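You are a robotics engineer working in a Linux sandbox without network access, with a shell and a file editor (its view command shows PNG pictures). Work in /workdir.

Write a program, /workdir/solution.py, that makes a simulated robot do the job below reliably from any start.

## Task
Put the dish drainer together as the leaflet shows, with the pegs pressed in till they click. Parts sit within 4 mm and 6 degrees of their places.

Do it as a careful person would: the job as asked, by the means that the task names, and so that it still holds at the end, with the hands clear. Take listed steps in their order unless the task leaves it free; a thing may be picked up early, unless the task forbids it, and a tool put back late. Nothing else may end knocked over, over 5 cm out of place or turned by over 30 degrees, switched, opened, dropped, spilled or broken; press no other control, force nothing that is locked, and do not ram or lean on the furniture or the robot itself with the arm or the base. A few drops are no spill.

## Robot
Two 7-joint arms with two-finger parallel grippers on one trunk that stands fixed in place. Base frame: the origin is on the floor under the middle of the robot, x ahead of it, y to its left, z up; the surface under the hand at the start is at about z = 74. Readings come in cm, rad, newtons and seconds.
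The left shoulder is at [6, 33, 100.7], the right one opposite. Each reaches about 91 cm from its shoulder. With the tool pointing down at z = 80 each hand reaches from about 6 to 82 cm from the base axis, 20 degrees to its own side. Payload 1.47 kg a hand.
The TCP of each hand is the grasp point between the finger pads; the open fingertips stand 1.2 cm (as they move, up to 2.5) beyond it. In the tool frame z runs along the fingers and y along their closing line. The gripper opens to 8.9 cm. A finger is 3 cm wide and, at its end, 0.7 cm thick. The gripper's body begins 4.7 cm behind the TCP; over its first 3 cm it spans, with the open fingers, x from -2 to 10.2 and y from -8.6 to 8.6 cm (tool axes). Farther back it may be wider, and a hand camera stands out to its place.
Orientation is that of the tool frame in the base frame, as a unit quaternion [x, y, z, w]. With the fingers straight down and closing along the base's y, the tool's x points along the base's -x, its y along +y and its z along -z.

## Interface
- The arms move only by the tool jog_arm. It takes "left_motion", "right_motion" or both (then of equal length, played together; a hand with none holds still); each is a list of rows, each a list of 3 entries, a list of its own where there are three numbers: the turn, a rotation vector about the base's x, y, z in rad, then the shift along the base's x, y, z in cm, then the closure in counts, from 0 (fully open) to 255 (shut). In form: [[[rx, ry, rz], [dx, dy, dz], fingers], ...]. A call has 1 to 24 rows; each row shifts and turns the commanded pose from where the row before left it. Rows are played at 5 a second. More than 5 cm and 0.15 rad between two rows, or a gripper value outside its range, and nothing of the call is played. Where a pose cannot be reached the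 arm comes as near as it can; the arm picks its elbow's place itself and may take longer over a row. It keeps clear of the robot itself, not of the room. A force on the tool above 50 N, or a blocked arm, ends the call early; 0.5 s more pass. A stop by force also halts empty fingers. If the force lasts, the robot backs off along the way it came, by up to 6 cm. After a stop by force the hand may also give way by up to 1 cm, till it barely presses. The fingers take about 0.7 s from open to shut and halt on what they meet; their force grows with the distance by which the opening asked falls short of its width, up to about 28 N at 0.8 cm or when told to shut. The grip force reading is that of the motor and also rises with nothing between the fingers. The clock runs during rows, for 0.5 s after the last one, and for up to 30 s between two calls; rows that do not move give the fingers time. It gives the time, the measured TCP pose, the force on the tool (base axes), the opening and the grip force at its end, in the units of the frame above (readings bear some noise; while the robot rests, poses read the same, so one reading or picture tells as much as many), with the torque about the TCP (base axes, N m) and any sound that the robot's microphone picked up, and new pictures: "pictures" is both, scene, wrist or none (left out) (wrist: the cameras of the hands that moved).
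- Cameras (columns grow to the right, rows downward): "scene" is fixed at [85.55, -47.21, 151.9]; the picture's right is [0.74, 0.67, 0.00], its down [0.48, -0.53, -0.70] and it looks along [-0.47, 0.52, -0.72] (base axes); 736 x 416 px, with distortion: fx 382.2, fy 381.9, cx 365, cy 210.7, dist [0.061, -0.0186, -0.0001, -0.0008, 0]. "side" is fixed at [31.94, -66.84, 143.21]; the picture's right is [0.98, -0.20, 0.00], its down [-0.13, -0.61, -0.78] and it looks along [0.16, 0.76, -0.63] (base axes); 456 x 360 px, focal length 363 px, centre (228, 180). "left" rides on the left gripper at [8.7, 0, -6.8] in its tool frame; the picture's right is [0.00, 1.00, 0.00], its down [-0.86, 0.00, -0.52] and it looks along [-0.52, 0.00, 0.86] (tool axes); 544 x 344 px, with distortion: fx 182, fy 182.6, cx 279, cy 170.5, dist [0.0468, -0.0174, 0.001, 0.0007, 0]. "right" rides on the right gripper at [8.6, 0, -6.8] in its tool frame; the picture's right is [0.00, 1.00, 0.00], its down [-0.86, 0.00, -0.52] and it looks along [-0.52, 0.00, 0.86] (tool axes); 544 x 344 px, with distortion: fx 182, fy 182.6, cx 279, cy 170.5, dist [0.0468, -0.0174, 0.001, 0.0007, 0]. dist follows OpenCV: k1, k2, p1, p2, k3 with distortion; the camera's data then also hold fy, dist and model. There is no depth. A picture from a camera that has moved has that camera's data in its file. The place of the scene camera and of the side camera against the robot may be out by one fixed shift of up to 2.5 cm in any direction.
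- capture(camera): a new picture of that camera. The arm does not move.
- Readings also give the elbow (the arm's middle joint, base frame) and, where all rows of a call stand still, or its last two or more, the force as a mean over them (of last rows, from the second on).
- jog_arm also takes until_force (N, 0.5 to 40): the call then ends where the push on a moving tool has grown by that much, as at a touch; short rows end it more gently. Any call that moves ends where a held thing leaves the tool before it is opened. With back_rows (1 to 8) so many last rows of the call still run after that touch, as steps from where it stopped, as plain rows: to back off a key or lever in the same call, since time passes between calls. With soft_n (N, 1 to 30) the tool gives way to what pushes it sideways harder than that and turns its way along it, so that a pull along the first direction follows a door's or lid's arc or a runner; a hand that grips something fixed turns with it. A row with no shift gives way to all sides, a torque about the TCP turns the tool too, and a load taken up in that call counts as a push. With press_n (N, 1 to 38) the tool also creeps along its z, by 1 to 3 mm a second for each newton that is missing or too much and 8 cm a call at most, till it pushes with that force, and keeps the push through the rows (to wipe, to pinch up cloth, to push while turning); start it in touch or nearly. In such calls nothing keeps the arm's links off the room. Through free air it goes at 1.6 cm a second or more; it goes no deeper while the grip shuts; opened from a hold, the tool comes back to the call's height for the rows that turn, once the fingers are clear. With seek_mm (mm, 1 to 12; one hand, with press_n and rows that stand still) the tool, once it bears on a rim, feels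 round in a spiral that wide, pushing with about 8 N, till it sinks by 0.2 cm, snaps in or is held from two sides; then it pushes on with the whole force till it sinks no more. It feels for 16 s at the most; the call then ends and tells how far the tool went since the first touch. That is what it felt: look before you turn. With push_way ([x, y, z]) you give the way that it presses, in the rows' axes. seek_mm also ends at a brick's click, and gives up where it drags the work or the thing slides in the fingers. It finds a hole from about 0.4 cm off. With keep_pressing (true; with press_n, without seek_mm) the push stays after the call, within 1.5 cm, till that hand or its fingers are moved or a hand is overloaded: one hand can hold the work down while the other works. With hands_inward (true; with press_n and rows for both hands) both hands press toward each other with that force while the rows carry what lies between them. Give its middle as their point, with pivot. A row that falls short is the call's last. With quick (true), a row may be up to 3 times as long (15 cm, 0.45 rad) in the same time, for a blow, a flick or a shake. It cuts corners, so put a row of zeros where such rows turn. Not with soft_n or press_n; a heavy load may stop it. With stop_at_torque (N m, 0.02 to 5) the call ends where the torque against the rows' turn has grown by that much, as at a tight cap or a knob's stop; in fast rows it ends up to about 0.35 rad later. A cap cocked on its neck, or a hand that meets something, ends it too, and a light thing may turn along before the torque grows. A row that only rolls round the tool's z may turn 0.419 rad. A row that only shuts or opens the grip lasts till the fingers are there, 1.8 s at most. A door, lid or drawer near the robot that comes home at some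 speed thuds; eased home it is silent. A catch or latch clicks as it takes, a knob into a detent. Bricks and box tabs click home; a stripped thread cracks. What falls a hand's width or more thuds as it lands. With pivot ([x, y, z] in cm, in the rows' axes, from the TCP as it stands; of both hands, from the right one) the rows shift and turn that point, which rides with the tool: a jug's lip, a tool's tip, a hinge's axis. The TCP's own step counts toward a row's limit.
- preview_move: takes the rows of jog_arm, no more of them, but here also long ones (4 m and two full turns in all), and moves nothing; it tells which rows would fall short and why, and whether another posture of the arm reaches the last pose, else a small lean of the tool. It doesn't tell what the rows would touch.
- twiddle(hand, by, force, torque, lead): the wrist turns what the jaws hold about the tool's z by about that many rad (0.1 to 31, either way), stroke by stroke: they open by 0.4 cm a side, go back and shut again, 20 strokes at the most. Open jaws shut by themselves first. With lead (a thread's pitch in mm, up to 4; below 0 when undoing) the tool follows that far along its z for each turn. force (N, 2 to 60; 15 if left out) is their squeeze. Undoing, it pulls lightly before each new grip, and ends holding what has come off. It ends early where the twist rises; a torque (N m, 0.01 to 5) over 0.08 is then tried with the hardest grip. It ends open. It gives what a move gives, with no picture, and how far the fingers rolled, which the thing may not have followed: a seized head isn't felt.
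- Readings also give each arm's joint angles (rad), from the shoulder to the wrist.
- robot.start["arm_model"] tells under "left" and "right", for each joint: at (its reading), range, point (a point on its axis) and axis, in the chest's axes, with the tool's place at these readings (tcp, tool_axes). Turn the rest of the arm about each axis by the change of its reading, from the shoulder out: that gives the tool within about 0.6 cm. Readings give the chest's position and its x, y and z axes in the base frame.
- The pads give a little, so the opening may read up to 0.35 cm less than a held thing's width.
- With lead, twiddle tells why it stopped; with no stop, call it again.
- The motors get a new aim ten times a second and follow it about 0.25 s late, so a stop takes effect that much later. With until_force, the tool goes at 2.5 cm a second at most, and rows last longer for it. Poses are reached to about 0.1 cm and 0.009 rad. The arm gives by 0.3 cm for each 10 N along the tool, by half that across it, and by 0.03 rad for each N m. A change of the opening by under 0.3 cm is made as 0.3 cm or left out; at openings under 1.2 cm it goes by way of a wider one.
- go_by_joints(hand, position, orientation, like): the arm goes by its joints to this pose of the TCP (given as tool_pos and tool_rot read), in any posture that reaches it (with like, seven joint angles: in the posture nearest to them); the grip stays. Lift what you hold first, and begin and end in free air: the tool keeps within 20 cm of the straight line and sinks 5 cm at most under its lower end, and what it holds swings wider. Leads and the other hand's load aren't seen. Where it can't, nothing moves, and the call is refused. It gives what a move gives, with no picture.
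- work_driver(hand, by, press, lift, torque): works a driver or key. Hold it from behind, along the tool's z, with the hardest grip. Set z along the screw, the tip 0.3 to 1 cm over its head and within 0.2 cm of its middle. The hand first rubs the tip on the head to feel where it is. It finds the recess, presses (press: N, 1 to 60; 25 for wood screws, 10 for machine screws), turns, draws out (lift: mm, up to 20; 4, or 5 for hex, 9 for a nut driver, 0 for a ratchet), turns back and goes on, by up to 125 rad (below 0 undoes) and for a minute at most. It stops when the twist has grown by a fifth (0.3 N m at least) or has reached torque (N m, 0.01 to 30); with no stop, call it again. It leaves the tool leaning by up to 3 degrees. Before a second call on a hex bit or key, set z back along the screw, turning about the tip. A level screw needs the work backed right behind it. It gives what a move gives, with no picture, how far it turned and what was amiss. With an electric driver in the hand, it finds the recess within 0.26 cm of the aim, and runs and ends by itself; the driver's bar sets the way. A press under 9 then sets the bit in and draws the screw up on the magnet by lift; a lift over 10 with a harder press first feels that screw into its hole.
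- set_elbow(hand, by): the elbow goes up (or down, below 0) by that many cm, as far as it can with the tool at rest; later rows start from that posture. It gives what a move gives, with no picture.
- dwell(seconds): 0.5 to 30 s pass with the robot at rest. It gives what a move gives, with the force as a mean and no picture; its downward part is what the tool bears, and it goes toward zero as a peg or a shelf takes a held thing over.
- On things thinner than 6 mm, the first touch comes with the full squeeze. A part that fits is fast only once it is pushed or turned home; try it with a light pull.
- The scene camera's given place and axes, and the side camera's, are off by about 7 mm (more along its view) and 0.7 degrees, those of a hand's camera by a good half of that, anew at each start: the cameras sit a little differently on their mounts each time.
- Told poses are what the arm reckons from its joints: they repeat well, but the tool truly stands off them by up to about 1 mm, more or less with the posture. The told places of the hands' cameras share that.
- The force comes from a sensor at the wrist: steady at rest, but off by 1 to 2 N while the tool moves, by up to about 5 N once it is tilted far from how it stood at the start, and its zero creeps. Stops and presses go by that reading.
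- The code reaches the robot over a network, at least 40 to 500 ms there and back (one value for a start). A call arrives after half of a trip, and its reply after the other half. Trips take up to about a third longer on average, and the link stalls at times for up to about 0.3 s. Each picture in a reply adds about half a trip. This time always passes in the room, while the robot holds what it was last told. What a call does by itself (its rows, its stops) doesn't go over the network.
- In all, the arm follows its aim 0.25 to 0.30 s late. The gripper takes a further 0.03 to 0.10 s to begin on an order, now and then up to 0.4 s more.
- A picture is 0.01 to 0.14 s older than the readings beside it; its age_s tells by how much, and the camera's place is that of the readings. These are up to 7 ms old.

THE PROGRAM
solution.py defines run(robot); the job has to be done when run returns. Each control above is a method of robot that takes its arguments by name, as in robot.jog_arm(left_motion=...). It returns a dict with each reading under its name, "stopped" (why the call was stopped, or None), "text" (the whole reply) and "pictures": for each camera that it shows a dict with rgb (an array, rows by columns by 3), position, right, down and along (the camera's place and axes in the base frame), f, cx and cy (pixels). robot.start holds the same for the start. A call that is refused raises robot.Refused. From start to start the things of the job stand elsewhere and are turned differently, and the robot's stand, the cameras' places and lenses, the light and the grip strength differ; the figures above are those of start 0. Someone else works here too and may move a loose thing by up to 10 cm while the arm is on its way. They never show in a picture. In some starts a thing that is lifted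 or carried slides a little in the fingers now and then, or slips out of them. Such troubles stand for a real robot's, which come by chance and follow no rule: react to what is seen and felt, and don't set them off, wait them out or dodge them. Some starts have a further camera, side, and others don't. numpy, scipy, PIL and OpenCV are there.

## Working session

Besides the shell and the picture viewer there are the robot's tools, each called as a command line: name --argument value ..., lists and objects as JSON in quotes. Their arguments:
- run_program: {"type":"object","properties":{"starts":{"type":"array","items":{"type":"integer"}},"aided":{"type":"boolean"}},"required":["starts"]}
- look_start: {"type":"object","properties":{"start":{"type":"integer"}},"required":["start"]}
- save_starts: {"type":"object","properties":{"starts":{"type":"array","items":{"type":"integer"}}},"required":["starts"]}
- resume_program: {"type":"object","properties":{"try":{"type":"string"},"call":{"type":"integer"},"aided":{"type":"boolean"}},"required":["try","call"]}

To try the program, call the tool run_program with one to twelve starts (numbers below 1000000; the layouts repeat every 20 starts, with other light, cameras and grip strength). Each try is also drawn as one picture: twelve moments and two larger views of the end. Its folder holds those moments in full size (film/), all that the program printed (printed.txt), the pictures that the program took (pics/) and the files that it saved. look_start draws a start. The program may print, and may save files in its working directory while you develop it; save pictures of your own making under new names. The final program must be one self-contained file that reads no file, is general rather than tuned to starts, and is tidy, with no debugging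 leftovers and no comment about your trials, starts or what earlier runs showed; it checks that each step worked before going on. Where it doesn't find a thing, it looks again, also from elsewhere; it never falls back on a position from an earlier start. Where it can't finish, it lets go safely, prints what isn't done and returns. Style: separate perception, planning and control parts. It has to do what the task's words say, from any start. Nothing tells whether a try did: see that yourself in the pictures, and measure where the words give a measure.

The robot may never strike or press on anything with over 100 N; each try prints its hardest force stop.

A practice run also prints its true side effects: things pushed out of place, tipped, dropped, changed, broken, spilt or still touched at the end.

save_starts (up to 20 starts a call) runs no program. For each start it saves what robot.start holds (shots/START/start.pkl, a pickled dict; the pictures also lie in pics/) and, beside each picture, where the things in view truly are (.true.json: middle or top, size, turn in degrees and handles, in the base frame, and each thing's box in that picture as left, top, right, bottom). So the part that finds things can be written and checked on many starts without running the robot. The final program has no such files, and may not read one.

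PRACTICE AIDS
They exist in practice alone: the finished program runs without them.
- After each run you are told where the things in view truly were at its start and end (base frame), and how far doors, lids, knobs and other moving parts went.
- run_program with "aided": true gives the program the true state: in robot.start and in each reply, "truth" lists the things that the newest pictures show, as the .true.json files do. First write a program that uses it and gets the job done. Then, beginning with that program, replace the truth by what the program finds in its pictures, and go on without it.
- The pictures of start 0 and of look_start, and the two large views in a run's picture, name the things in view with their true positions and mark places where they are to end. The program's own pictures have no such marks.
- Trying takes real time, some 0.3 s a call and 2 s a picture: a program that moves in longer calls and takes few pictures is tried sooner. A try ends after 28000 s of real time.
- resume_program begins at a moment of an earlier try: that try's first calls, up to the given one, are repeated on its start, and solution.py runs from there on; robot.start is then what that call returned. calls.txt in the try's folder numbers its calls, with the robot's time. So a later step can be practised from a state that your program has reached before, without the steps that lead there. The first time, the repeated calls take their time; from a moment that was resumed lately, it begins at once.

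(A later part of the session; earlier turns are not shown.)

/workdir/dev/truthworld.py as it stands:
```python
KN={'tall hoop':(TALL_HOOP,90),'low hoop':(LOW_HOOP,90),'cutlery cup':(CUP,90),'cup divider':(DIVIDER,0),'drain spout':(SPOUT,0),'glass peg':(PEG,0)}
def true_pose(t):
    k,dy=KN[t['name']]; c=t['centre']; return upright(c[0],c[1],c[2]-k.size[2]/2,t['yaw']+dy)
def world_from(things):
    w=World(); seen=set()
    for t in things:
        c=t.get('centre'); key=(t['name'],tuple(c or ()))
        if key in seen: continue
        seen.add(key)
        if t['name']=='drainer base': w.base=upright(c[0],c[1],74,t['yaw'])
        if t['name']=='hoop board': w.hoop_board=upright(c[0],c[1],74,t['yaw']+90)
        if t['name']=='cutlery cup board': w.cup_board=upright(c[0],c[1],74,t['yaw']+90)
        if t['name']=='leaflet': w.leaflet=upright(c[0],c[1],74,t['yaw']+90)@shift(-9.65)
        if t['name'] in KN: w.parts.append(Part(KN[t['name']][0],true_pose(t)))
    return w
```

View /tmp/v.png

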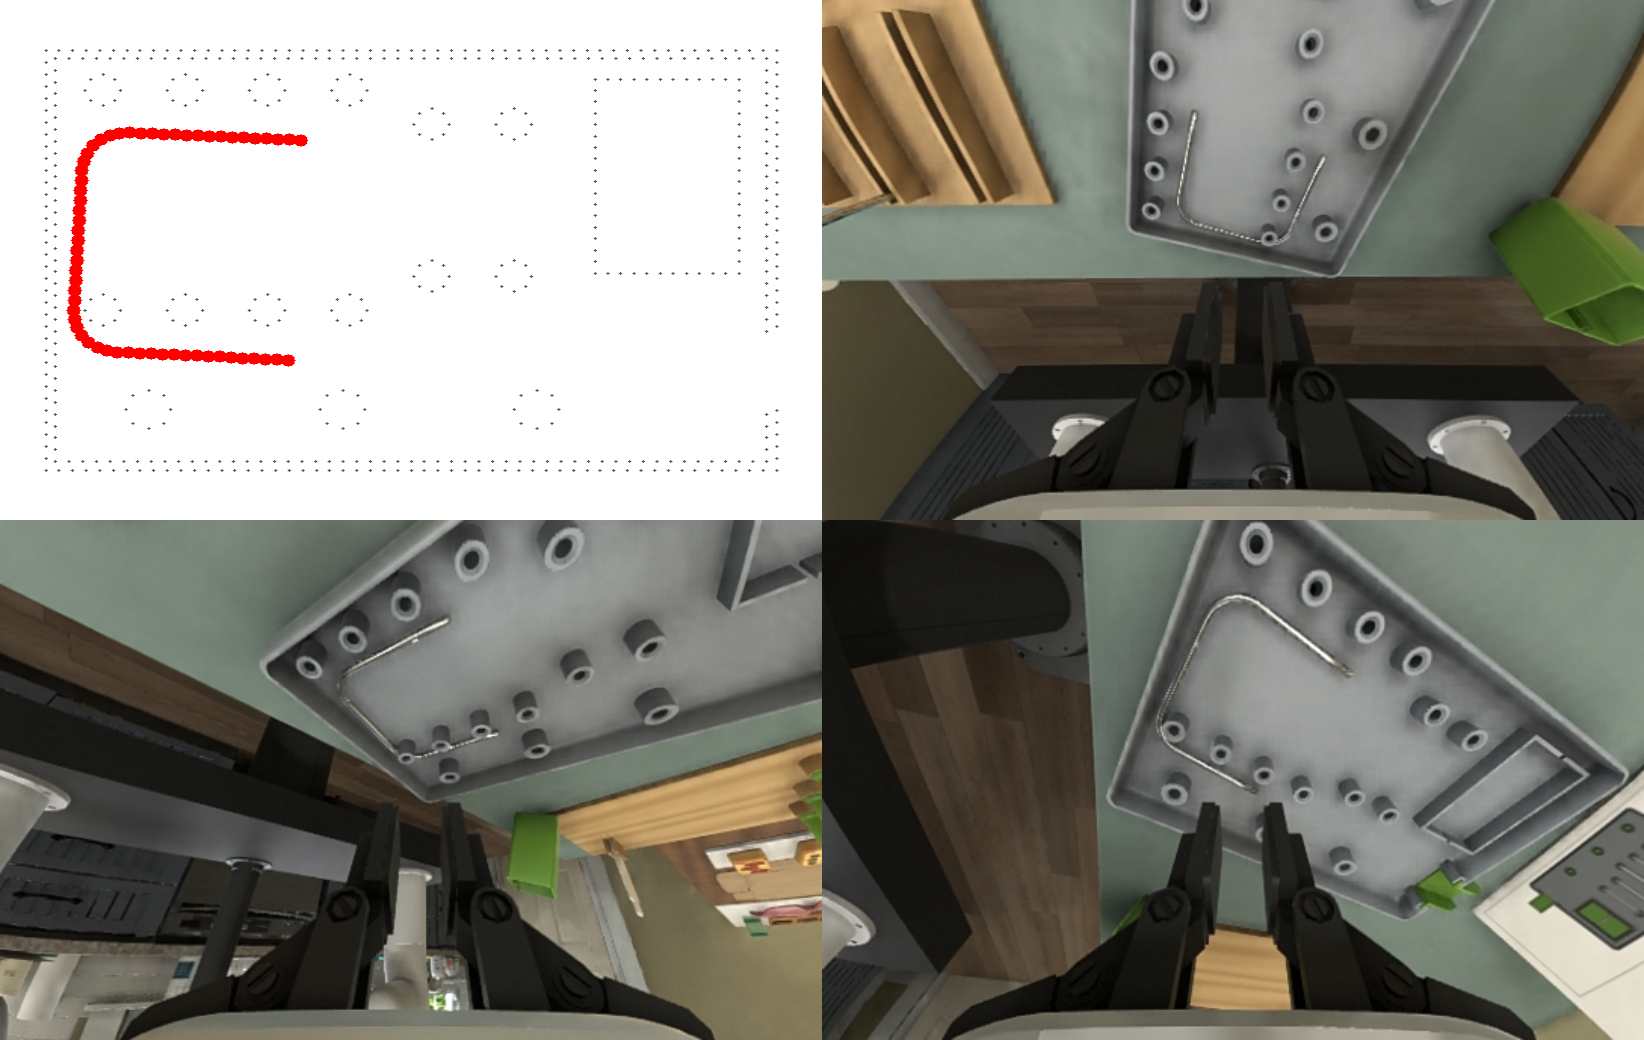

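```bash
cd /workdir; ls; ls dev src; wc -l src/*; cat build.sh
```

```text
build.sh
dev
pics
runs
shots
solution.py
src
start0
tr.py
dev:
b1.py
b2.py
b3.py
b4.py
ba0.py
c1.py
c2.py
callno.py
cover.py
ed.py
endtilt.py
exp1.py
exp2.py
exp3.py
exp4.py
exp5.py
exp6.py
exp7.py
fake.txt
fall.py
gen.py
hooks.py
idx.py
lg.sh
lib0.py
m1.py
mech.py
mkover.py
mkres.py
mksearch.py
mont.py
moved.py
o1.py
o2.py
o3.py
o4.py
o5.py
off.py
over.pkl
plotw.py
probe.py
q1.py
q2.py
q3.py
rect.py
s1.py
s2.py
s3.py
s4.py
s5.py
s6.py
search.pkl
sh.py
t1.py
t2.py
t3.py
t4.py
t5.py
t6.py
t7.py
t8.py
t9.py
truthworld.py
v1.py
v2.py
v3.py
w1.py
w2.py
w3.py
why.py

src:
a_geom.py
b_kit.py
c_perception.py
d_plan.py
e_control.py
f_job.py
   114 src/a_geom.py
   301 src/b_kit.py
   695 src/c_perception.py
   689 src/d_plan.py
   200 src/e_control.py
   649 src/f_job.py
  2648 total
#!/bin/bash
cd /workdir
if [ "$1" = final ]; then cat src/*.py | grep -v '#DBG' > solution.py; else cat src/*.py dev/truthworld.py $1 dev/hooks.py > solution.py; fi
python3 -c "import solution" && wc -l solution.py
```

```bash
cd /workdir; cat src/f_job*
```

```text
# ========================================================================================= the job

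def facing_like(pose, earlier):
    """A rectangle's pose, turned half round if that is more like its earlier one."""
    return pose if earlier is None or angle_between(pose, earlier) < 90 else pose @ turn("z", 180)


def lean_of(hoop, pose):
    """By how many degrees a fitted hoop that is seen at `pose` leans along its y, judged by its bar."""
    _, y, z = carry(inv(hoop.pose) @ pose, hoop.kind.hold)
    return math.degrees(math.atan2(y, z - 1))


class Lookout:
    """Takes the hands' cameras to where they can see, and keeps the world up to date."""
    # For the left hand, and mirrored for the right: the place looked at, the camera's azimuth and its slant.
    OVERVIEWS = [[((50, 33), 0, -10), ((58, 3), 0, -20), ((48, 20), -90, -5)],
                 [((45, 45), 20, 0), ((48, 8), -45, -10), ((66, 18), 0, -25)]]
    SWEEPS = [grid((38, 60), range(-60, 61, 24)), grid((32, 50, 68), range(-48, 49, 24))]       # the places looked at in a search

    def __init__(self, world, arms):
        self.world, self.arms = world, arms
        self.hints = []             # places where missing parts were last known to be
        self.sweeps = itertools.cycle(self.SWEEPS)
        self.disagreement = None    # between the working hand's and the watching hand's camera on where the base is

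    def park(self, arm):
        if not arm.parked:
            arm.travel(shift(24, 52 * arm.side, self.world.table + 34) @ tool_down(45 * arm.side), Terrain(self.world))
            arm.parked = True

    def go(self, arm, goal):
        """Moves one arm, after the other has made room."""
        terrain = Terrain(self.world)
        self.park(arm.other)
        arm.untwist(terrain)
        return arm.travel(goal, terrain)

    def tour(self, arm, poses):
        if poses and angle_between(arm.pose, poses[-1]) < angle_between(arm.pose, poses[0]):
            poses = poses[::-1]
        views = []
        for pose in poses:
            self.go(arm, pose)
            views.append(arm.look())
        return views

    def around(self, arm, targets, distance, count, slants=(20,)):
        return self.tour(arm, viewpoints(arm, Terrain(self.world), arm.body, targets, distance, count, slants))

    def nearest(self, point):
        return min(self.arms.values(), key=lambda arm: norm(arm.shoulder[:2] - point[:2]))

    def missing(self):
        """The kinds of which a part is neither known to be on the table nor in a hand."""
        known = [part.kind for part in self.world.parts] + [arm.load for arm in self.arms.values()]
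        kinds = [kind for kind, _ in STEPS]
        return [kind for kind in dict.fromkeys(kinds) if known.count(kind) < kinds.count(kind)]

    def survey(self):
        """Finds the base, the boards, the leaflet and the loose parts anew."""
        world = self.world
        world.unknown = LEAFLET_HEIGHT
        base, boards = self.overview()
        self.hints += [part.centre for part in world.parts if part.seat is None and not part.in_holder]
        world.parts, world.unknown = world.seated(), PARTS_HEIGHT
        world.move_base(facing_like(base, world.base))
        arms = list(self.arms.values())[::-1]
        for arm in arms:
            if not arm.camera.calibrated:
                self.calibrate(arm)
            elif arm is arms[0]:
                tag('rebase')  #DBG
                self.measure_base(arm, self.around(arm, [carry(world.base, (0, 0, 2))], 24, 3), (1.5, 1.0, 0.5, 0.25))
            for board in boards:
                if self.nearest(board[:3, 3]) is arm:
                    self.inspect_board(arm, board)
        if world.hoop_board is None or world.cup_board is None:
            raise Trouble("the two boards couldn't be told apart")
        world.unknown = 0
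        dbg_world(world)  #DBG

    def overview(self):
        """The rough poses of the base and of the boards."""
        world, views = self.world, []
        for spots in self.OVERVIEWS:
            tag('over')  #DBG
            for arm in self.arms.values():
                poses = [looking_at((x, y * arm.side, world.table), 46, azimuth * arm.side, off) for (x, y), azimuth, off in spots]
                views += self.tour(arm, [Terrain(world).hover(pose, arm.body) for pose in poses])
                learn_table([view for view in views if view.camera is arm.camera], world.table)
            survey = Survey(views, world.table, *WORK_AREA, 1.0, 22)
            bases, boards = find_rectangles(survey, "base", BASE_HALF, 2, 1), find_rectangles(survey, "wood", BOARD_HALF, 1, 2)
            world.leaflet = find_leaflet(views, world.table)
            if bases and len(boards) == 2 and world.leaflet is not None:
                break
        if not bases or len(boards) < 2:
            raise Trouble("the base and the two boards weren't all found")
        return bases[0], boards

    def calibrate(self, arm):
        world, views = self.world, []
        for count in (7, 5):
            tag('calib')  #DBG
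            views += self.around(arm, carry(world.base, [(5, 0, 2), (-5, 0, 2)]), 22, count, (20, 45, -8))
            base = calibrate(views, orient_base(views, world.base))
            if base is not None:
                world.move_base(base)
                return
        raise Trouble(f"the {arm.hand} camera couldn't be calibrated on the base")

    def inspect_board(self, arm, board):
        """Measures a board, tells which of the two it is, and finds its parts."""
        world = self.world
        tag('board')  #DBG
        views = self.around(arm, [carry(board, (0, 0, 3))], 32, 5, (15, 25))
        fit = fit_board(views, board)
        dbg('board', fit.matched, fit.sought, fit.pose[:3, 3], yaw_of(fit.pose))  #DBG
        if fit.share < 0.4:
            raise Trouble("a board isn't where it was")
        board = world.flat(fit.pose)
        if world.cup_board is None:
            ways = [pose for pose in (board, board @ turn("z", 180)) if len(parts_in_holders(views, pose, [PEG], PEG_HOLDERS)) > 1]
        else:
            ways = [facing_like(board, world.cup_board)] if gap(board, world.cup_board) < 15 else []
        if not ways:
            world.hoop_board = board
            world.parts += parts_in_holders(views, board, HOOPS, HOOP_SLOTS)
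            return
        world.cup_board = board = ways[0]
        world.parts += parts_in_holders(views, board, [PEG], PEG_HOLDERS) + parts_in_holders(views, board, [DIVIDER], [DIVIDER_SLOT])
        for kind in (CUP, SPOUT):
            fit = find_free(views, world, kind, board[:2, 3], 27) if kind in self.missing() else None
            if fit and (kind is SPOUT or mouth_contrast(views, fit.pose, None) > 0):
                world.parts.append(Part(kind, fit.pose))

    def check_holders(self, views, spot):
        """Finds the parts that have dropped back into the holders near a place."""
        world = self.world
        for kinds, holder in world.empty_holders():
            kinds = [kind for kind in kinds if kind in self.missing()]
            for part in parts_in_holders(views, holder, kinds, [np.eye(4)]) if kinds and norm((holder[:3, 3] - spot)[:2]) < 14 else ():
                fit = fit_upright(views, part.kind, part.pose, world.part_cloud())
                dbg_part(' in holder', part, fit)  #DBG
                if fit.share > 0.55 and fit.matched > 30:
                    world.parts.append(replace(part, pose=fit.pose))

    def check_cup(self, spot):
        """Finds the divider if it has got into the fitted cup near a place."""
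        world = self.world
        for cup in world.seated():
            if cup.kind is CUP and DIVIDER in self.missing() and norm((cup.centre - spot)[:2]) < 14:
                tag('cup')  #DBG
                mouth = carry(cup.pose, (0, 0, CUP.size[2] - 1))
                fit = find_in_cup(self.around(self.nearest(mouth), [mouth], 18, 5, (15, 30)), cup.pose, world.obstacles())
                if fit:
                    world.add_found(DIVIDER, fit.pose)

    def search_near(self, spot, distance=27):
        """Looks about a place on the table for the parts that are missing, however they lie."""
        world = self.world
        spot = np.r_[np.clip(spot[:2], (32, -66), (72, 66)), world.table + 2]
        world.unknown = PARTS_HEIGHT
        tag('search')  #DBG
        views = self.around(self.nearest(spot), [spot], distance, 6, (15, 35))
        if norm(spot - world.base[:3, 3]) < 22:
            self.measure_base(self.nearest(spot), views, (1.5, 1.0, 0.5, 0.25))
        self.check_holders(views, spot)
        self.check_cup(spot)
        for kind in sorted(self.missing(), key=lambda kind: -np.prod(kind.size)):
            while kind in self.missing() and len(views) > 2:
                fit = find_anyhow(views, world, kind, spot, 22)
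                if fit.share < 0.5:
                    break
                centre = carry(fit.pose, kind.middle)
                tag('close')  #DBG
                close = self.around(self.nearest(centre), [centre], 20, 6, (45, 20))
                fit = find_anyhow(close + views * (len(close) < 4), world, kind, centre, 10)
                if fit.share < (0.62 if kind.shade == "green" else 0.72) or fit.matched < 60:
                    break
                world.add_found(kind, fit.pose)
        world.unknown = 0

    def search(self, needed):
        """Looks for missing parts at the hinted places, and then, with free hands, all over the table for the needed kind."""
        start, just_lost = (self.hints or [self.world.base[:3, 3]])[-1], bool(self.hints)
        while self.hints and self.missing():
            self.search_near(self.hints.pop())
        self.hints = []
        if needed not in self.missing() or any(arm.load for arm in self.arms.values()) or self.world.loose(needed) and not just_lost:
            return
        for spot in sorted(next(self.sweeps), key=lambda spot: norm(spot - start[:2])):
            if needed in self.missing():
                self.search_near(spot, 30 if abs(spot[1]) < 50 else 38)

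    def measure_part(self, part, views):
        """Updates a loose part's pose from close views."""
        world, kind = self.world, part.kind
        if part.seat is not None:
            return
        if part.in_holder:
            fit = fit_upright(views, kind, part.pose, world.part_cloud([part]))
        else:
            views = [view.without(world.lookalikes(kind, [part])) for view in views]
            fit = fit_free(views, world, kind, part.pose, world.obstacles([part]), (0.6, 0.3) if part.astray else (1.2, 0.6, 0.3))
        dbg_part(' part', part, fit)  #DBG
        latest = part_marks(views[-1], kind, fit.pose, 0.25, world.obstacles([part]), -1 if part.astray else kind.size[2] - 3)
        gone = latest.sought > 60 and latest.matched(fit.pose) < 0.1 * latest.sought
        dbg('   latest', latest.matched(fit.pose), latest.sought)  #DBG
        if gone or fit.share < 0.38 or fit.matched < 11:
            raise Trouble(f"the {kind.name} isn't where it was")
        part.pose = world.rested(kind, fit.pose) if part.astray else fit.pose

    def fit_base(self, arm, views, reaches=(1.0, 0.5, 0.25)):
        """The base's Fit in some views, in which the arm's load may be in the way."""
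        world, load = self.world, arm.load and carry(arm.held, arm.load.cloud)
        return fit_base(views, world.base, world.free_bores(), world.part_cloud(), load, reaches)

    def measure_base(self, arm, views, reaches=(1.0, 0.5, 0.25)):
        world, fit = self.world, self.fit_base(arm, views, reaches)
        dbg(' base', D['tag'], fit.matched, fit.sought, (inv(world.base) @ fit.pose)[:3, 3], round(yaw_of(inv(world.base) @ fit.pose), 2), fit.doubt[2:], dbg_base(fit.pose))  #DBG
        if fit.share < 0.45 or fit.matched < 15:
            raise Trouble("the base isn't where it was")
        world.move_base(fit.pose)

    def post_watcher(self, arm):
        """Brings the other hand's camera to where it sees the arm's load from the side, if there is such a place."""
        terrain, self.disagreement = Terrain(self.world), None
        pose = watching(arm.other, terrain, arm, carry(arm.pose @ arm.held, arm.load.middle))
        dbg(' watcher', None if pose is None else (pose[:3, 3], round(180 - tilt_of(pose))))  #DBG
        if pose is not None:
            arm.other.travel(pose, terrain)

    def side_views(self, arm):
        """What the other hand's camera sees of the arm's work, if it is watching. It also notices if the base has been pushed."""
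        world = self.world
        if arm.other.parked:
            return []
        view = arm.other.look().without_hand(arm.pose, gripper_boxes(arm.opening))
        view.tool = arm.pose
        if self.disagreement is not None:
            view = view.moved(self.disagreement)
        fit = self.fit_base(arm, [view])
        dbg('  side base', fit.matched, fit.sought, (inv(world.base) @ fit.pose)[:3, 3], dbg_base(fit.pose))  #DBG
        if fit.share > 0.5 and fit.matched > 30:
            if self.disagreement is None:
                self.disagreement = world.base @ inv(fit.pose)
                return [view.moved(self.disagreement)]
            if norm(carry(fit.pose, BORES) - carry(world.base, BORES), axis=1).max() > 0.15:
                world.move_base(fit.pose)
        return [view]

    def measure_load(self, arm, own, others=()):
        """Updates how the part sits in the hand."""
        world, kind, into_tool = self.world, arm.load, inv(arm.pose)
        others = [view.without(world.lookalikes(kind)).moved(into_tool) for view in others]
        fit = fit_in_hand(own.moved(into_tool), others, kind, arm.held, arm.hold.pivot(kind), carry(into_tool, world.obstacles()))
        dbg_held(arm, fit)  #DBG
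        arm.hold = replace(arm.hold, tool_in_part=inv(fit.pose))

    def measure_offered(self, giver, views):
        """The pose of the giver's load as the other hand's camera sees it."""
        kind, pose = giver.load, giver.pose @ giver.held
        views = [view.without_hand(giver.pose, gripper_boxes(giver.opening)) for view in views]
        pivot = giver.hold.pivot(kind)
        fits = [fit_part(views, kind, pose, pivot, (0.02, 0.02, 0.02, 0.2, 0.2, 0.2), (0.5, 0.3, 0.2))]
        if fits[0].share < 0.75:
            changes = [np.eye(4), turn("y", 15), turn("y", -15)] + [turn("x", roll) for roll in range(-80, 81, 10) if kind in HOOPS]
            fits += [fit_part(views, kind, pose @ pivot @ change @ inv(pivot), pivot, (0.15, 0.15, 0.03, 0.7, 0.2, 0.7), (1.3, 0.8, 0.5, 0.3, 0.2))
                     for change in changes]
        fit = max(fits, key=lambda fit: fit.matched * fit.share)
        dbg(' offered', len(views), fit.matched, fit.sought, len(fits), offset_between(kind, fit.pose, pose), brief(kind, fit.pose))  #DBG
        if fit.share < 0.45 or fit.matched * fit.share < 6:
            raise Trouble(f"the {kind.name} can't be made out in the {giver.hand} hand")
< truncated lines 276-333 >
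            try:
                self.catch_up()
                if world.open_steps():
                    self.advance(*world.open_steps()[0])
                else:
                    self.check_result()
                    finished = True
            except Slip as slip:
                print(f"Searching, as {slip}.")
                dbg_trouble(self, slip)  #DBG
                self.lookout.hints.append(slip.place)
            except Trouble as trouble:
                print(f"Looking again, as {trouble}.")
                dbg_trouble(self, trouble)  #DBG
                self.surveyed = False
                planner.setbacks += 1
            if len(world.open_steps()) < fewest:
                actions, fewest, planner.setbacks = 0, len(world.open_steps()), 0
        self.finish()

    def catch_up(self):
        """Brings what is known of the table up to date."""
        if not self.surveyed:
            self.lookout.survey()
            self.surveyed = True
        if self.world.open_steps():
            self.lookout.search(self.world.open_steps()[0][0])

    def check_result(self):
        """Inspects the finished drainer, and stands up the tall hoops that lean."""
        for _ in range(3):
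            leaning = [(part, pose) for part, pose in self.lookout.inspect_drainer() if part.kind is TALL_HOOP and abs(lean_of(part, pose)) > 2.8]
            plans = [(part, pose, self.planner.level_pick(part)) for part, pose in leaning]
            if not any(plan for _, _, plan in plans):
                return
            for part, pose, plan in plans:
                if plan:
                    self.straighten(plan.arm, plan.hold, part, pose)

    def finish(self):
        """Frees and clears the hands, and tells what is left undone."""
        for action, arm in itertools.product((self.put_away, self.lookout.park), self.arms.values()):
            try:
                action(arm)
            except Trouble as trouble:
                print(f"While clearing the hands, {trouble}.")
        undone = [kind.name for kind, _ in self.world.open_steps()]
        print("Not fitted: " + ", ".join(undone) if undone else "All parts are fitted.")

    def advance(self, kind, seat):
        """Takes the next action toward one of the leaflet's steps."""
        arm = next((arm for arm in self.arms.values() if arm.load), None)
        if arm is None:
            return self.fetch(kind, seat)
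        if arm.load is not kind:
            return self.put_away(arm)
        target = self.planner.best_target(arm, alike(kind, self.world.base @ seat)) if arm.hold.fitting else None
        if target is None:
            return self.hand_over(arm, seat)
        return self.insert(arm, inv(self.world.base) @ target)

    def fetch(self, kind, seat):
        """Takes up a part for the seat, or clears something out of its way."""
        if not self.world.loose(kind):
            self.planner.setbacks += 2      # the whole table has been searched
            raise Trouble(f"the {kind.name} wasn't found")
        move = self.planner.next_move(kind, seat)
        if move is None:
            raise Trouble(f"the {kind.name} can't be brought to its place")
        part, plan = move
        self.take(part, plan)
        if plan.target is not None:
            self.put_down(plan.arm, plan.target)

    def take(self, part, plan):
        """Picks the part up."""
        arm, hold, kind, lookout = plan.arm, plan.hold, part.kind, self.lookout
        dbg_step(self, part, plan)  #DBG
        views = []
        if part.astray or part.seat is None and kind in (CUP, SPOUT, DIVIDER):
            tag('see')  #DBG
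            views = lookout.around(arm, [part.centre], 17, 3, (30,))
            lookout.measure_part(part, views)

        def before(distance):
            return shift(*(distance * hold.way(part.pose))) @ part.pose @ hold.tool_in_part

        terrain, body = Terrain(self.world), hand_body(plan.opening)
        clear = next((distance for distance in range(4, 20) if terrain.lift(before(distance), body) == 0), 20)
        arm.open_to(plan.opening)
        if not lookout.go(arm, before(clear)):
            raise Trouble(f"the hand didn't get to the {kind.name}")
        tag('pre')  #DBG
        views.append(arm.look())
        lookout.measure_part(part, views)
        arm.settle(before(clear), tolerance=0.15)
        on_floor = over_floor(self.world, before(0), hold.width) < 0.3 and not hold.fitting
        try:
            if arm.slide(before(0.5 * on_floor)[:3, 3] - arm.pose[:3, 3], 0.6, until_force=4):
                raise Trouble(f"the hand met something on its way to the {kind.name}")
            tag('at')  #DBG
            views.append(arm.look())
            lookout.measure_part(part, views)
            arm.settle(before(0.5 * on_floor), tolerance=0.06)
            if on_floor:
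                arm.feel_down(1.3, step=0.1)
                dbg(' floor', over_floor(self.world, arm.pose, arm.opening), arm.reading('contact_force'))  #DBG
            lightly = on_floor and by_the_edges(part, hold)     # a hard squeeze would ride up over them
            if lightly:
                arm.slide(-0.3 * UP)
            arm.grip(kind, gripped(hold, inv(arm.pose) @ part.pose), plan.opening, lightly)
        except Trouble:
            arm.slide(clear * hold.way(part.pose), 1.5)
            raise
        way_out = self.planner.way_out(part, hold) if part.astray else np.zeros(3)
        self.world.parts.remove(part)
        tag('lift')  #DBG
        if way_out.any():
            dbg(' way out', way_out)  #DBG
            arm.slide(way_out, 0.5, until_force=8)
        arm.slide((3.5 if part.seat is None else kind.entry + 2) * UP, 0.7)
        lookout.measure_load(arm, arm.look())

    def hand_over(self, giver, seat):
        """Passes the load to the other hand, which takes it with a better hold; puts it down if that can't be done."""
        kind, planner = giver.load, self.planner
        fitting = {arm: planner.fitting_holds(arm, kind, seat) for arm in self.arms.values()}
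        for _ in range(4):
            plan = planner.hand_over(giver, giver.hold, kind, fitting)
            if plan is None:
                break
            dbg_hand(giver, plan)  #DBG
            try:
                return self.pass_on(giver, plan)
            except Slip:
                raise
            except Trouble as trouble:
                print(f"Offering it anew, as {trouble}.")
                dbg_trouble(self, trouble)  #DBG
                planner.setbacks += 0.5
        self.put_away(giver)

    def pass_on(self, giver, plan):
        kind, taker, hold, lookout, terrain = giver.load, plan.arm, plan.hold, self.lookout, Terrain(self.world)
        tag('give')  #DBG
        lookout.go(giver, plan.target @ giver.hold.tool_in_part)
        taker.open_to(plan.opening)
        expected, views = giver.pose @ giver.held, []
        for pose in taking_views(taker, giver, terrain, expected, hold):
            taker.travel(pose, terrain)
            views.append(taker.look())
        pose = lookout.measure_offered(giver, views)
        if offset_between(kind, pose, expected) > 2 or next(open_beside(giver.hold, kind, [hold], 0.25), None) is None:
            raise Trouble(f"the {kind.name} has shifted in the {giver.hand} hand")
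        try:
            for distance in (4, 0):
                if taker.follow(straight(taker.pose, pose @ hold.tool_in_part @ shift(z=-distance), 0.8), until_force=4):
                    raise Trouble("the hands met")
                tag('take')  #DBG
                views.append(taker.look())
                pose = lookout.measure_offered(giver, views)
            taker.settle(pose @ hold.tool_in_part, tolerance=0.06)
            taker.grip(kind, gripped(hold, inv(taker.pose) @ pose), plan.opening)
        except Trouble:
            taker.back_off(HAND_OVER_WAY)
            raise
        giver.open_to(giver.hold.release)
        giver.back_off(HAND_OVER_WAY)
        tag('taken')  #DBG
        lookout.measure_load(taker, taker.look(), [giver.look().without_hand(taker.pose, gripper_boxes(taker.opening))])

    def let_go(self, arm, part):
        """Leaves the load where it is, as `part`."""
        hold = arm.hold
        arm.open_to(hold.release)
        self.world.parts.append(part)
        arm.slide(5 * hold.way(part.pose), 1.0)

    def slot_in(self, arm, target):
        """Lets the load down into a slot of its board. True if it went in."""
        self.lookout.go(arm, raised(target @ arm.hold.tool_in_part, 3.5))
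        self.lookout.measure_load(arm, arm.look())
        for across in (0, 0.15, -0.15, 0.3, -0.3, 0.45, -0.45):
            arm.slide(0.6 * UP)
            arm.settle(raised(target, 2.3) @ shift(y=across) @ arm.hold.tool_in_part, arm.held[:3, 3])
            arm.feel_down(2.8)
            dbg_in(arm, target, f'slot {across}')  #DBG
            if self.height(arm, target) < 0.7:
                return True
        return False

    def put_down(self, arm, target):
        """Sets the load down on a free spot or in a slot."""
        part = Part(arm.load, target)
        if any(gap(target, slot) < 0.1 for slot in self.planner.slots(arm.load)):
            part.in_holder = self.slot_in(arm, target)
        else:
            self.lookout.go(arm, raised(target @ arm.hold.tool_in_part, 1.5))
            arm.feel_down(3.5)
        self.let_go(arm, part)
        if part.astray:
            self.world.parts.remove(part)
            self.lookout.search_near(part.centre)

    def put_away(self, arm):
        """Frees the hand."""
        if arm.load:
            target = self.planner.resting_place(arm)
            if target is None:
                raise Trouble(f"there is no place to put the {arm.load.name} down")
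            self.put_down(arm, target)

    @staticmethod
    def height(arm, target):
        return (arm.pose @ arm.held)[2, 3] - target[2, 3]

    def peck(self, arm, target, offset, seek):
        """Lets the load down from a little beside the target. True if it went in."""
        kind = arm.load
        if not arm.settle(shift(*offset) @ raised(target, kind.entry + 0.5) @ arm.hold.tool_in_part, arm.held[:3, 3]):
            return False
        arm.feel_down(min(kind.entry + 1.0, 2.9))
        dbg_in(arm, target, offset)  #DBG
        if seek and self.height(arm, target) > kind.entry - 0.6:
            arm.seek()
            dbg_in(arm, target, 'seek')  #DBG
        if kind is DIVIDER and self.height(arm, target) < kind.entry - 1.0:
            arm.feel_down(self.height(arm, target) + 0.5, step=0.4)
            dbg_in(arm, target, 'on')  #DBG
        touch = self.height(arm, target)
        if 0.2 < touch < kind.entry + {PEG: 0.3, SPOUT: -0.8}.get(kind, -0.15):
            arm.feel_down(touch + 0.3, force=8, step=0.15)
            dbg_in(arm, target, 'push')  #DBG
        if kind is PEG:     # it stops short of the target till it is pressed
            return self.height(arm, target) < max(0.8, touch - 0.45)
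        beside_groove = kind is DIVIDER and abs((inv(target) @ arm.pose @ arm.held)[1, 3]) > 0.3
        return self.height(arm, target) < (0.32 if kind is CUP else 0.55) and not beside_groove

    def press(self, arm, target):
        """Presses a peg till it clicks."""
        for force in (16, 22, 28):
            arm.feel_down(self.height(arm, target) + 1.0, force=force, step=0.1)
            dbg_in(arm, target, force)  #DBG
            if self.link.readings.get("heard") or self.height(arm, target) < 0.1:
                return
        raise Trouble("the peg didn't click")

    def insert(self, arm, seat):
        """Puts the load into its seat."""
        world, lookout = self.world, self.lookout
        rounds = [[((0, 0), arm.load is CUP)] + [(offset, False) for offset in self.INNER_PECKS],
                  [((0, 0), True)] + [(offset, False) for offset in self.OUTER_PECKS]]
        for pecks in rounds:
            self.aim(arm, seat)
            for offset, seek in pecks:
                if self.peck(arm, world.base @ seat, offset, seek):
                    return self.fasten(arm, seat)
                arm.slide((showing_height(arm.load) - self.height(arm, world.base @ seat)) * UP, 0.7)
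                tag('near')  #DBG
                lookout.measure_load(arm, arm.look(), lookout.side_views(arm))
        arm.hold = replace(arm.hold, fitting=False)
        raise Trouble(f"the {arm.load.name} doesn't go into its seat")

    def aim(self, arm, seat):
        """Measures the base and the load, and brings the load close over its seat, with the other hand watching."""
        world, lookout = self.world, self.lookout
        tag('hover')  #DBG
        views = lookout.tour(arm, [view_of_base(arm, Terrain(world), arm.body, world.base, world.base @ seat @ arm.hold.tool_in_part)])
        lookout.measure_base(arm, views)
        lookout.measure_load(arm, views[0])
        lookout.go(arm, raised(world.base @ seat @ arm.hold.tool_in_part, showing_height(arm.load)))
        tag('near')  #DBG
        lookout.post_watcher(arm)
        views.append(arm.look())
        lookout.measure_base(arm, views)
        lookout.measure_load(arm, views[1], lookout.side_views(arm))

    def fasten(self, arm, seat):
        """Presses the load home where that is needed, lets go, and checks that it stays."""
        world, kind = self.world, arm.load
        if kind is PEG:
            self.press(arm, world.base @ seat)
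        part = Part(kind, world.base @ seat, seat)
        self.let_go(arm, part)
        tag('out')  #DBG
        pose = self.lookout.confirm(arm, part, [arm.look(), *self.lookout.side_views(arm)])
        if kind in HOOPS:
            self.straighten(arm, arm.hold, part, pose)

    def straighten(self, arm, hold, part, pose):
        """Stands up a hoop, seen at `pose`, for as long as it leans in its bores."""
        bias = 0.0
        for step in (0.1, 0.1, 0.07, 0.07, 0.05):
            if abs(lean_of(part, pose)) < 1.8:
                break
            bias -= math.copysign(step, lean_of(part, pose))
            dbg('== straighten', bias)  #DBG
            self.nip(arm, hold, part, carry(part.pose, part.kind.hold + np.array([0, bias, 0])))
            pose = self.lookout.confirm(arm, part, [arm.look(), *self.lookout.side_views(arm)])

    def nip(self, arm, hold, part, point):
        """Closes the fingertips on a hoop's bar so as to bring it to `point`, and lets go again."""
        pads = (0, 0, fingertip(part.kind.width) - 1.0)
        tool = frame((part.pose @ hold.tool_in_part)[:3, :3], point) @ inv(shift(*pads))
        above = shift(*(4 * hold.way(part.pose))) @ tool
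        arm.open_to(3.0)
        if gap(arm.pose, above) > 3:
            self.lookout.go(arm, above)
        if arm.settle(above, tolerance=0.15) and arm.settle(tool, pads):
            arm.open_to(0)
            arm.open_to(hold.release)
        arm.slide(5.5 * hold.way(part.pose), 1.0)


def run(robot):
    Job(robot).run()
```

```bash
cd /workdir; sed -n 274,336p src/f_job.py; cat src/e_control.py
```

```text
        if fit.share < 0.45 or fit.matched * fit.share < 6:
            raise Trouble(f"the {kind.name} can't be made out in the {giver.hand} hand")
        giver.hold = replace(giver.hold, tool_in_part=inv(fit.pose) @ giver.pose)
        return fit.pose

    def standing(self, part, views):
        """A fitted part's pose if the views show it in its seat, else None."""
        kind, world = part.kind, self.world
        views = [view.without(world.lookalikes(kind, [part])) for view in views] if kind in HOOPS else views
        above = {PEG: 1.7, DIVIDER: 8.3, SPOUT: -1}.get(kind, 2.0)
        lean = 0.03 if kind in (*HOOPS, SPOUT) else 0.01
        guesses = [part.pose @ shift(z=1) @ turn("x", angle) @ shift(z=-1) for angle in ((0, 4, -4) if kind in HOOPS and len(views) > 2 else (0,))]
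        fits = [fit_part(views, kind, guess, shift(z=1), (lean, lean, 0.01, 0.1, 0.1, 0.15), (0.6, 0.3, 0.2), world.obstacles([part]), above)
                for guess in guesses]
        fit = max(fits, key=lambda fit: fit.matched)
        dbg_part(' stands ' + kind.name, part, fit)  #DBG
        limits = {CUP: (0.3, 0.3, 0.32), DIVIDER: (0.5, 0.22, 0.4)}.get(kind, (0.5, 0.5, 0.4))
        offset = (carry(inv(part.pose) @ fit.pose, kind.middle) - kind.middle) / limits
        return fit.pose if fit.share > 0.55 and fit.matched > 15 and norm(offset[:2]) < 1 and offset[2] < 1 else None

    def confirm(self, arm, part, views):
        """A fitted part's pose as the views show it, or else a look from all round. If it isn't in its seat, it counts as lost."""
        pose = self.standing(part, views)
        if pose is None:
            tag('again')  #DBG
            pose = self.standing(part, self.around(arm, [part.centre], 20, 4, (20, 40)))
        if pose is None:
            self.world.parts.remove(part)
            raise Slip(f"the {part.kind.name} isn't in its seat", part.centre)
        return pose

    def inspect_drainer(self):
        """Checks that all the fitted parts are still in their seats. Returns (part, its pose as seen) for each."""
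        world = self.world
        arm = self.nearest(world.base[:3, 3])
        tag('end')  #DBG
        views = self.around(arm, carry(world.base, [(7, 0, 5), (-5, 0, 5)]), 26, 6, (20, 40))
        self.measure_base(arm, views)
        return [(part, self.confirm(self.nearest(part.centre), part, views)) for part in world.seated()]


class Job:
    """Fits the parts one by one, checking each, and looks again when something goes wrong."""
    MOST_SETBACKS, MOST_ACTIONS = 8, 80     # for one step
    INNER_PECKS = ring(0.15, 0, 8)[[0, 4, 2, 6, 1, 5, 3, 7], :2]
    OUTER_PECKS = ring(0.28, 0, 8)[:, :2]

    def __init__(self, robot):
        self.link = Link(robot)
        self.arms = {hand: Arm(self.link, hand) for hand in ("left", "right")}
        self.world = World()
        self.planner = Planner(self.world, self.arms)
        self.lookout = Lookout(self.world, self.arms)
        self.surveyed = False

    def run(self):
        world, planner = self.world, self.planner
        actions, fewest, finished = 0, len(STEPS), False
        while not finished and actions < self.MOST_ACTIONS and planner.setbacks < self.MOST_SETBACKS:
            actions += 1
            try:
                self.catch_up()
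                if world.open_steps():

# ========================================================================================= control

ROWS_PER_CALL = 24
ROWS_PER_LEG = 12           # of a way through the air; the elbow is checked after each leg
SHUT = 255
GRIP_TOLERANCE = 0.22       # between the opening and the width of what is held
LIGHT_SQUEEZE = 0.33


class Trouble(Exception):
    """A step didn't work out; the text says how."""


class Refusal(Trouble):
    """The robot wouldn't make a move."""


class Slip(Trouble):
    """A part has got away, near a known place."""

    def __init__(self, text, place):
        super().__init__(text)
        self.place = place


class Link:
    """The robot and its latest readings."""

    def __init__(self, robot):
        self.robot, self.readings, self.arms = robot, robot.start, []

    def call(self, control, **arguments):
        """Returns why the call was stopped, or None."""
        try:
            self.readings = getattr(self.robot, control)(**arguments)
        except self.robot.Refused as refusal:
            raise Refusal(f"the robot refused a move: {refusal}")
        dbg_call(self, control, arguments)  #DBG
        for arm in self.arms:
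            if arm.load and arm.opening < arm.hold.width - GRIP_TOLERANCE:
                lost, arm.load = arm.load, None
                raise Slip(f"the {lost.name} slipped out of the fingers", carry(arm.pose @ arm.held, lost.middle))
        return self.readings["stopped"]


class Arm(Kinematics):
    """One arm with its gripper and its camera."""

    def __init__(self, link, hand):
        super().__init__(link.robot.start, hand)
        self.link, self.hand = link, hand
        self.camera = Camera()
        self.closure = 0
        self.load, self.hold = None, None       # the Kind of part that the hand holds, and its Hold
        self.parked = False
        link.arms.append(self)

    def reading(self, name):
        return np.array(self.link.readings[f"{self.hand}_{name}"], float)

    @property
    def other(self):
        return next(arm for arm in self.link.arms if arm is not self)

    @property
    def pose(self):
        return frame(Rotation.from_quat(self.reading("tool_rot")).as_matrix(), self.reading("tool_pos"))

    @property
    def joints(self):
        return self.reading("joint angles")

    @property
    def opening(self):
        return float(self.reading("opening"))

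    @property
    def held(self):
        """The load's pose in the tool frame."""
        return inv(self.hold.tool_in_part)

    @property
    def body(self):
        return hand_body(self.opening, self.load, self.load and self.held)

    def jog(self, steps, **options):
        """Plays (turn, shift) steps. Returns why they were stopped, or None."""
        rows = [[np.asarray(swing, float).tolist(), np.asarray(step, float).tolist(), self.closure] for swing, step in steps]
        for first in range(0, len(rows), ROWS_PER_CALL):
            stopped = self.link.call("jog_arm", **{f"{self.hand}_motion": rows[first:first + ROWS_PER_CALL]}, **options)
            if stopped:
                return stopped
        return None

    def follow(self, poses, **options):
        poses = straight(self.pose, poses[0]) + poses[1:] if poses else poses
        return self.jog([(rotvec(b @ inv(a)), b[:3, 3] - a[:3, 3]) for a, b in zip([self.pose] + poses, poses)], **options)

    def slide(self, vector, step=4.5, **options):
        """Shifts the tool without turning it."""
        count = max(1, math.ceil(norm(vector) / step))
        return self.jog([(np.zeros(3), np.asarray(vector) / count)] * count, **options)

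    def wait(self, rows=1, **options):
        return self.jog([(np.zeros(3), np.zeros(3))] * rows, **options)

    def raise_elbow(self, terrain):
        """The arm lets its elbow sink sideways as the tool tilts; this brings it up again, away from the things on the table."""
        if abs(self.joints[2]) > 0.5 and terrain.lift(self.pose, self.body) == 0:
            self.link.call("set_elbow", hand=self.hand, by=30)

    def untwist(self, terrain):
        """The shoulder and the wrist can slip into mirrored postures, close to their limits; this brings them out."""
        shoulder, wrist = abs(self.joints[2]) > 1.8, self.joints[5] < -0.5
        if not shoulder and not wrist:
            return
        joints = self.upper_arm_upright(self.pose[:3, 3])
        pose = self.forward(joints)[0]
        if wrist:
            self.follow([terrain.cruise(self, self.pose, self.body)])
            self.slide((pose - self.pose)[:3, 3])
        else:
            self.travel(pose @ turn("z", 60), terrain)      # a tool that is already there isn't moved by its joints
        dbg('  UNTWIST', self.hand, self.joints, gap(self.pose, pose))  #DBG
        with contextlib.suppress(Refusal):
            self.link.call("go_by_joints", hand=self.hand, position=pose[:3, 3].tolist(),
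                           orientation=Rotation.from_matrix(pose[:3, :3]).as_quat().tolist(), like=joints.tolist())
        dbg('  UNTWISTED', self.joints)  #DBG

    def travel(self, goal, terrain):
        """Goes to the goal over the terrain, feeling its way on the last stretch down. True if it got there."""
        body, self.parked = self.body, False
        for _ in range(3):
            self.raise_elbow(terrain)
            poses = route(self, terrain, self.pose, self.joints, goal, body)
            for first in range(0, len(poses), ROWS_PER_LEG):
                leg = poses[first:first + ROWS_PER_LEG]
                if self.follow(leg) or gap(self.pose, leg[-1]) > 3:
                    break
                self.raise_elbow(terrain)
            above = self.pose
            if norm((above - goal)[:2, 3]) > 3 or angle_between(above, goal) > 8:
                sidestep = np.array([3, 5 * self.side, 1])      # away from the trunk and from the other arm
                if terrain.lift(shift(*sidestep) @ self.pose, body) == 0:
                    self.slide(sidestep)
                continue
            if gap(above, goal) > 0.3 and self.follow(straight(above, goal, 1.5), until_force=6):
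                self.follow(straight(self.pose, above))
                raise Trouble(f"the {self.hand} hand met something on its way down")
            if gap(self.pose, goal) < 0.4 and angle_between(self.pose, goal) < 1.5:
                return True
        dbg('  short', self.hand, goal[:3, 3], self.pose[:3, 3], angle_between(self.pose, goal), self.joints)  #DBG
        return False

    def settle(self, goal, point=(0, 0, 0), tolerance=0.035):
        """Brings a point of the tool frame exactly over where it is at the goal. False if something is in the way."""
        for _ in range(3):
            if angle_between(self.pose, goal) < 0.45 and gap(self.pose, goal) < 1.0:
                break
            if self.follow(straight(self.pose, goal, 0.8), until_force=5):
                return False
        for _ in range(6):
            error = carry(goal, point) - carry(self.pose, point)
            if norm(error[:2]) < tolerance:
                break
            if self.slide(error + (0.15 * UP if norm(error) < 0.13 else 0), until_force=5):
                return False
        return True

    def feel_down(self, depth, force=3.0, step=0.2):
        """Sinks by `depth`, or till the tool meets something. True if it met something."""
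        return self.slide(-depth * UP, step, until_force=force) is not None

    def seek(self):
        """Feels round on a rim for the way in."""
        self.wait(2, press_n=9, seek_mm=5, push_way=(-UP).tolist())

    def open_to(self, opening):
        self.load = None
        self.closure = int(np.clip(round(SHUT * (1 - opening / FULL_OPENING)), 0, SHUT))
        self.wait()

    def grip(self, kind, hold, opening, lightly=False):
        """Shuts the fingers on a part; if they don't meet it as they should, they go back to `opening`."""
        self.open_to(hold.width - LIGHT_SQUEEZE if lightly else 0)
        dbg(' grip', self.opening, self.reading('gripper_force'), self.reading('contact_force'))  #DBG
        if abs(self.opening - hold.width) > GRIP_TOLERANCE:
            self.open_to(opening)
            raise Trouble(f"the fingers missed the {kind.name}")
        self.load, self.hold = kind, hold

    def back_off(self, distance):
        self.slide(-distance * self.pose[:3, 2], 1.5)

    def look(self):
        picture = self.link.robot.capture(camera=self.hand)["pictures"][self.hand]
        dbg_shot(self, picture)  #DBG
        return View(picture, self.pose, self.opening, self.camera)
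```

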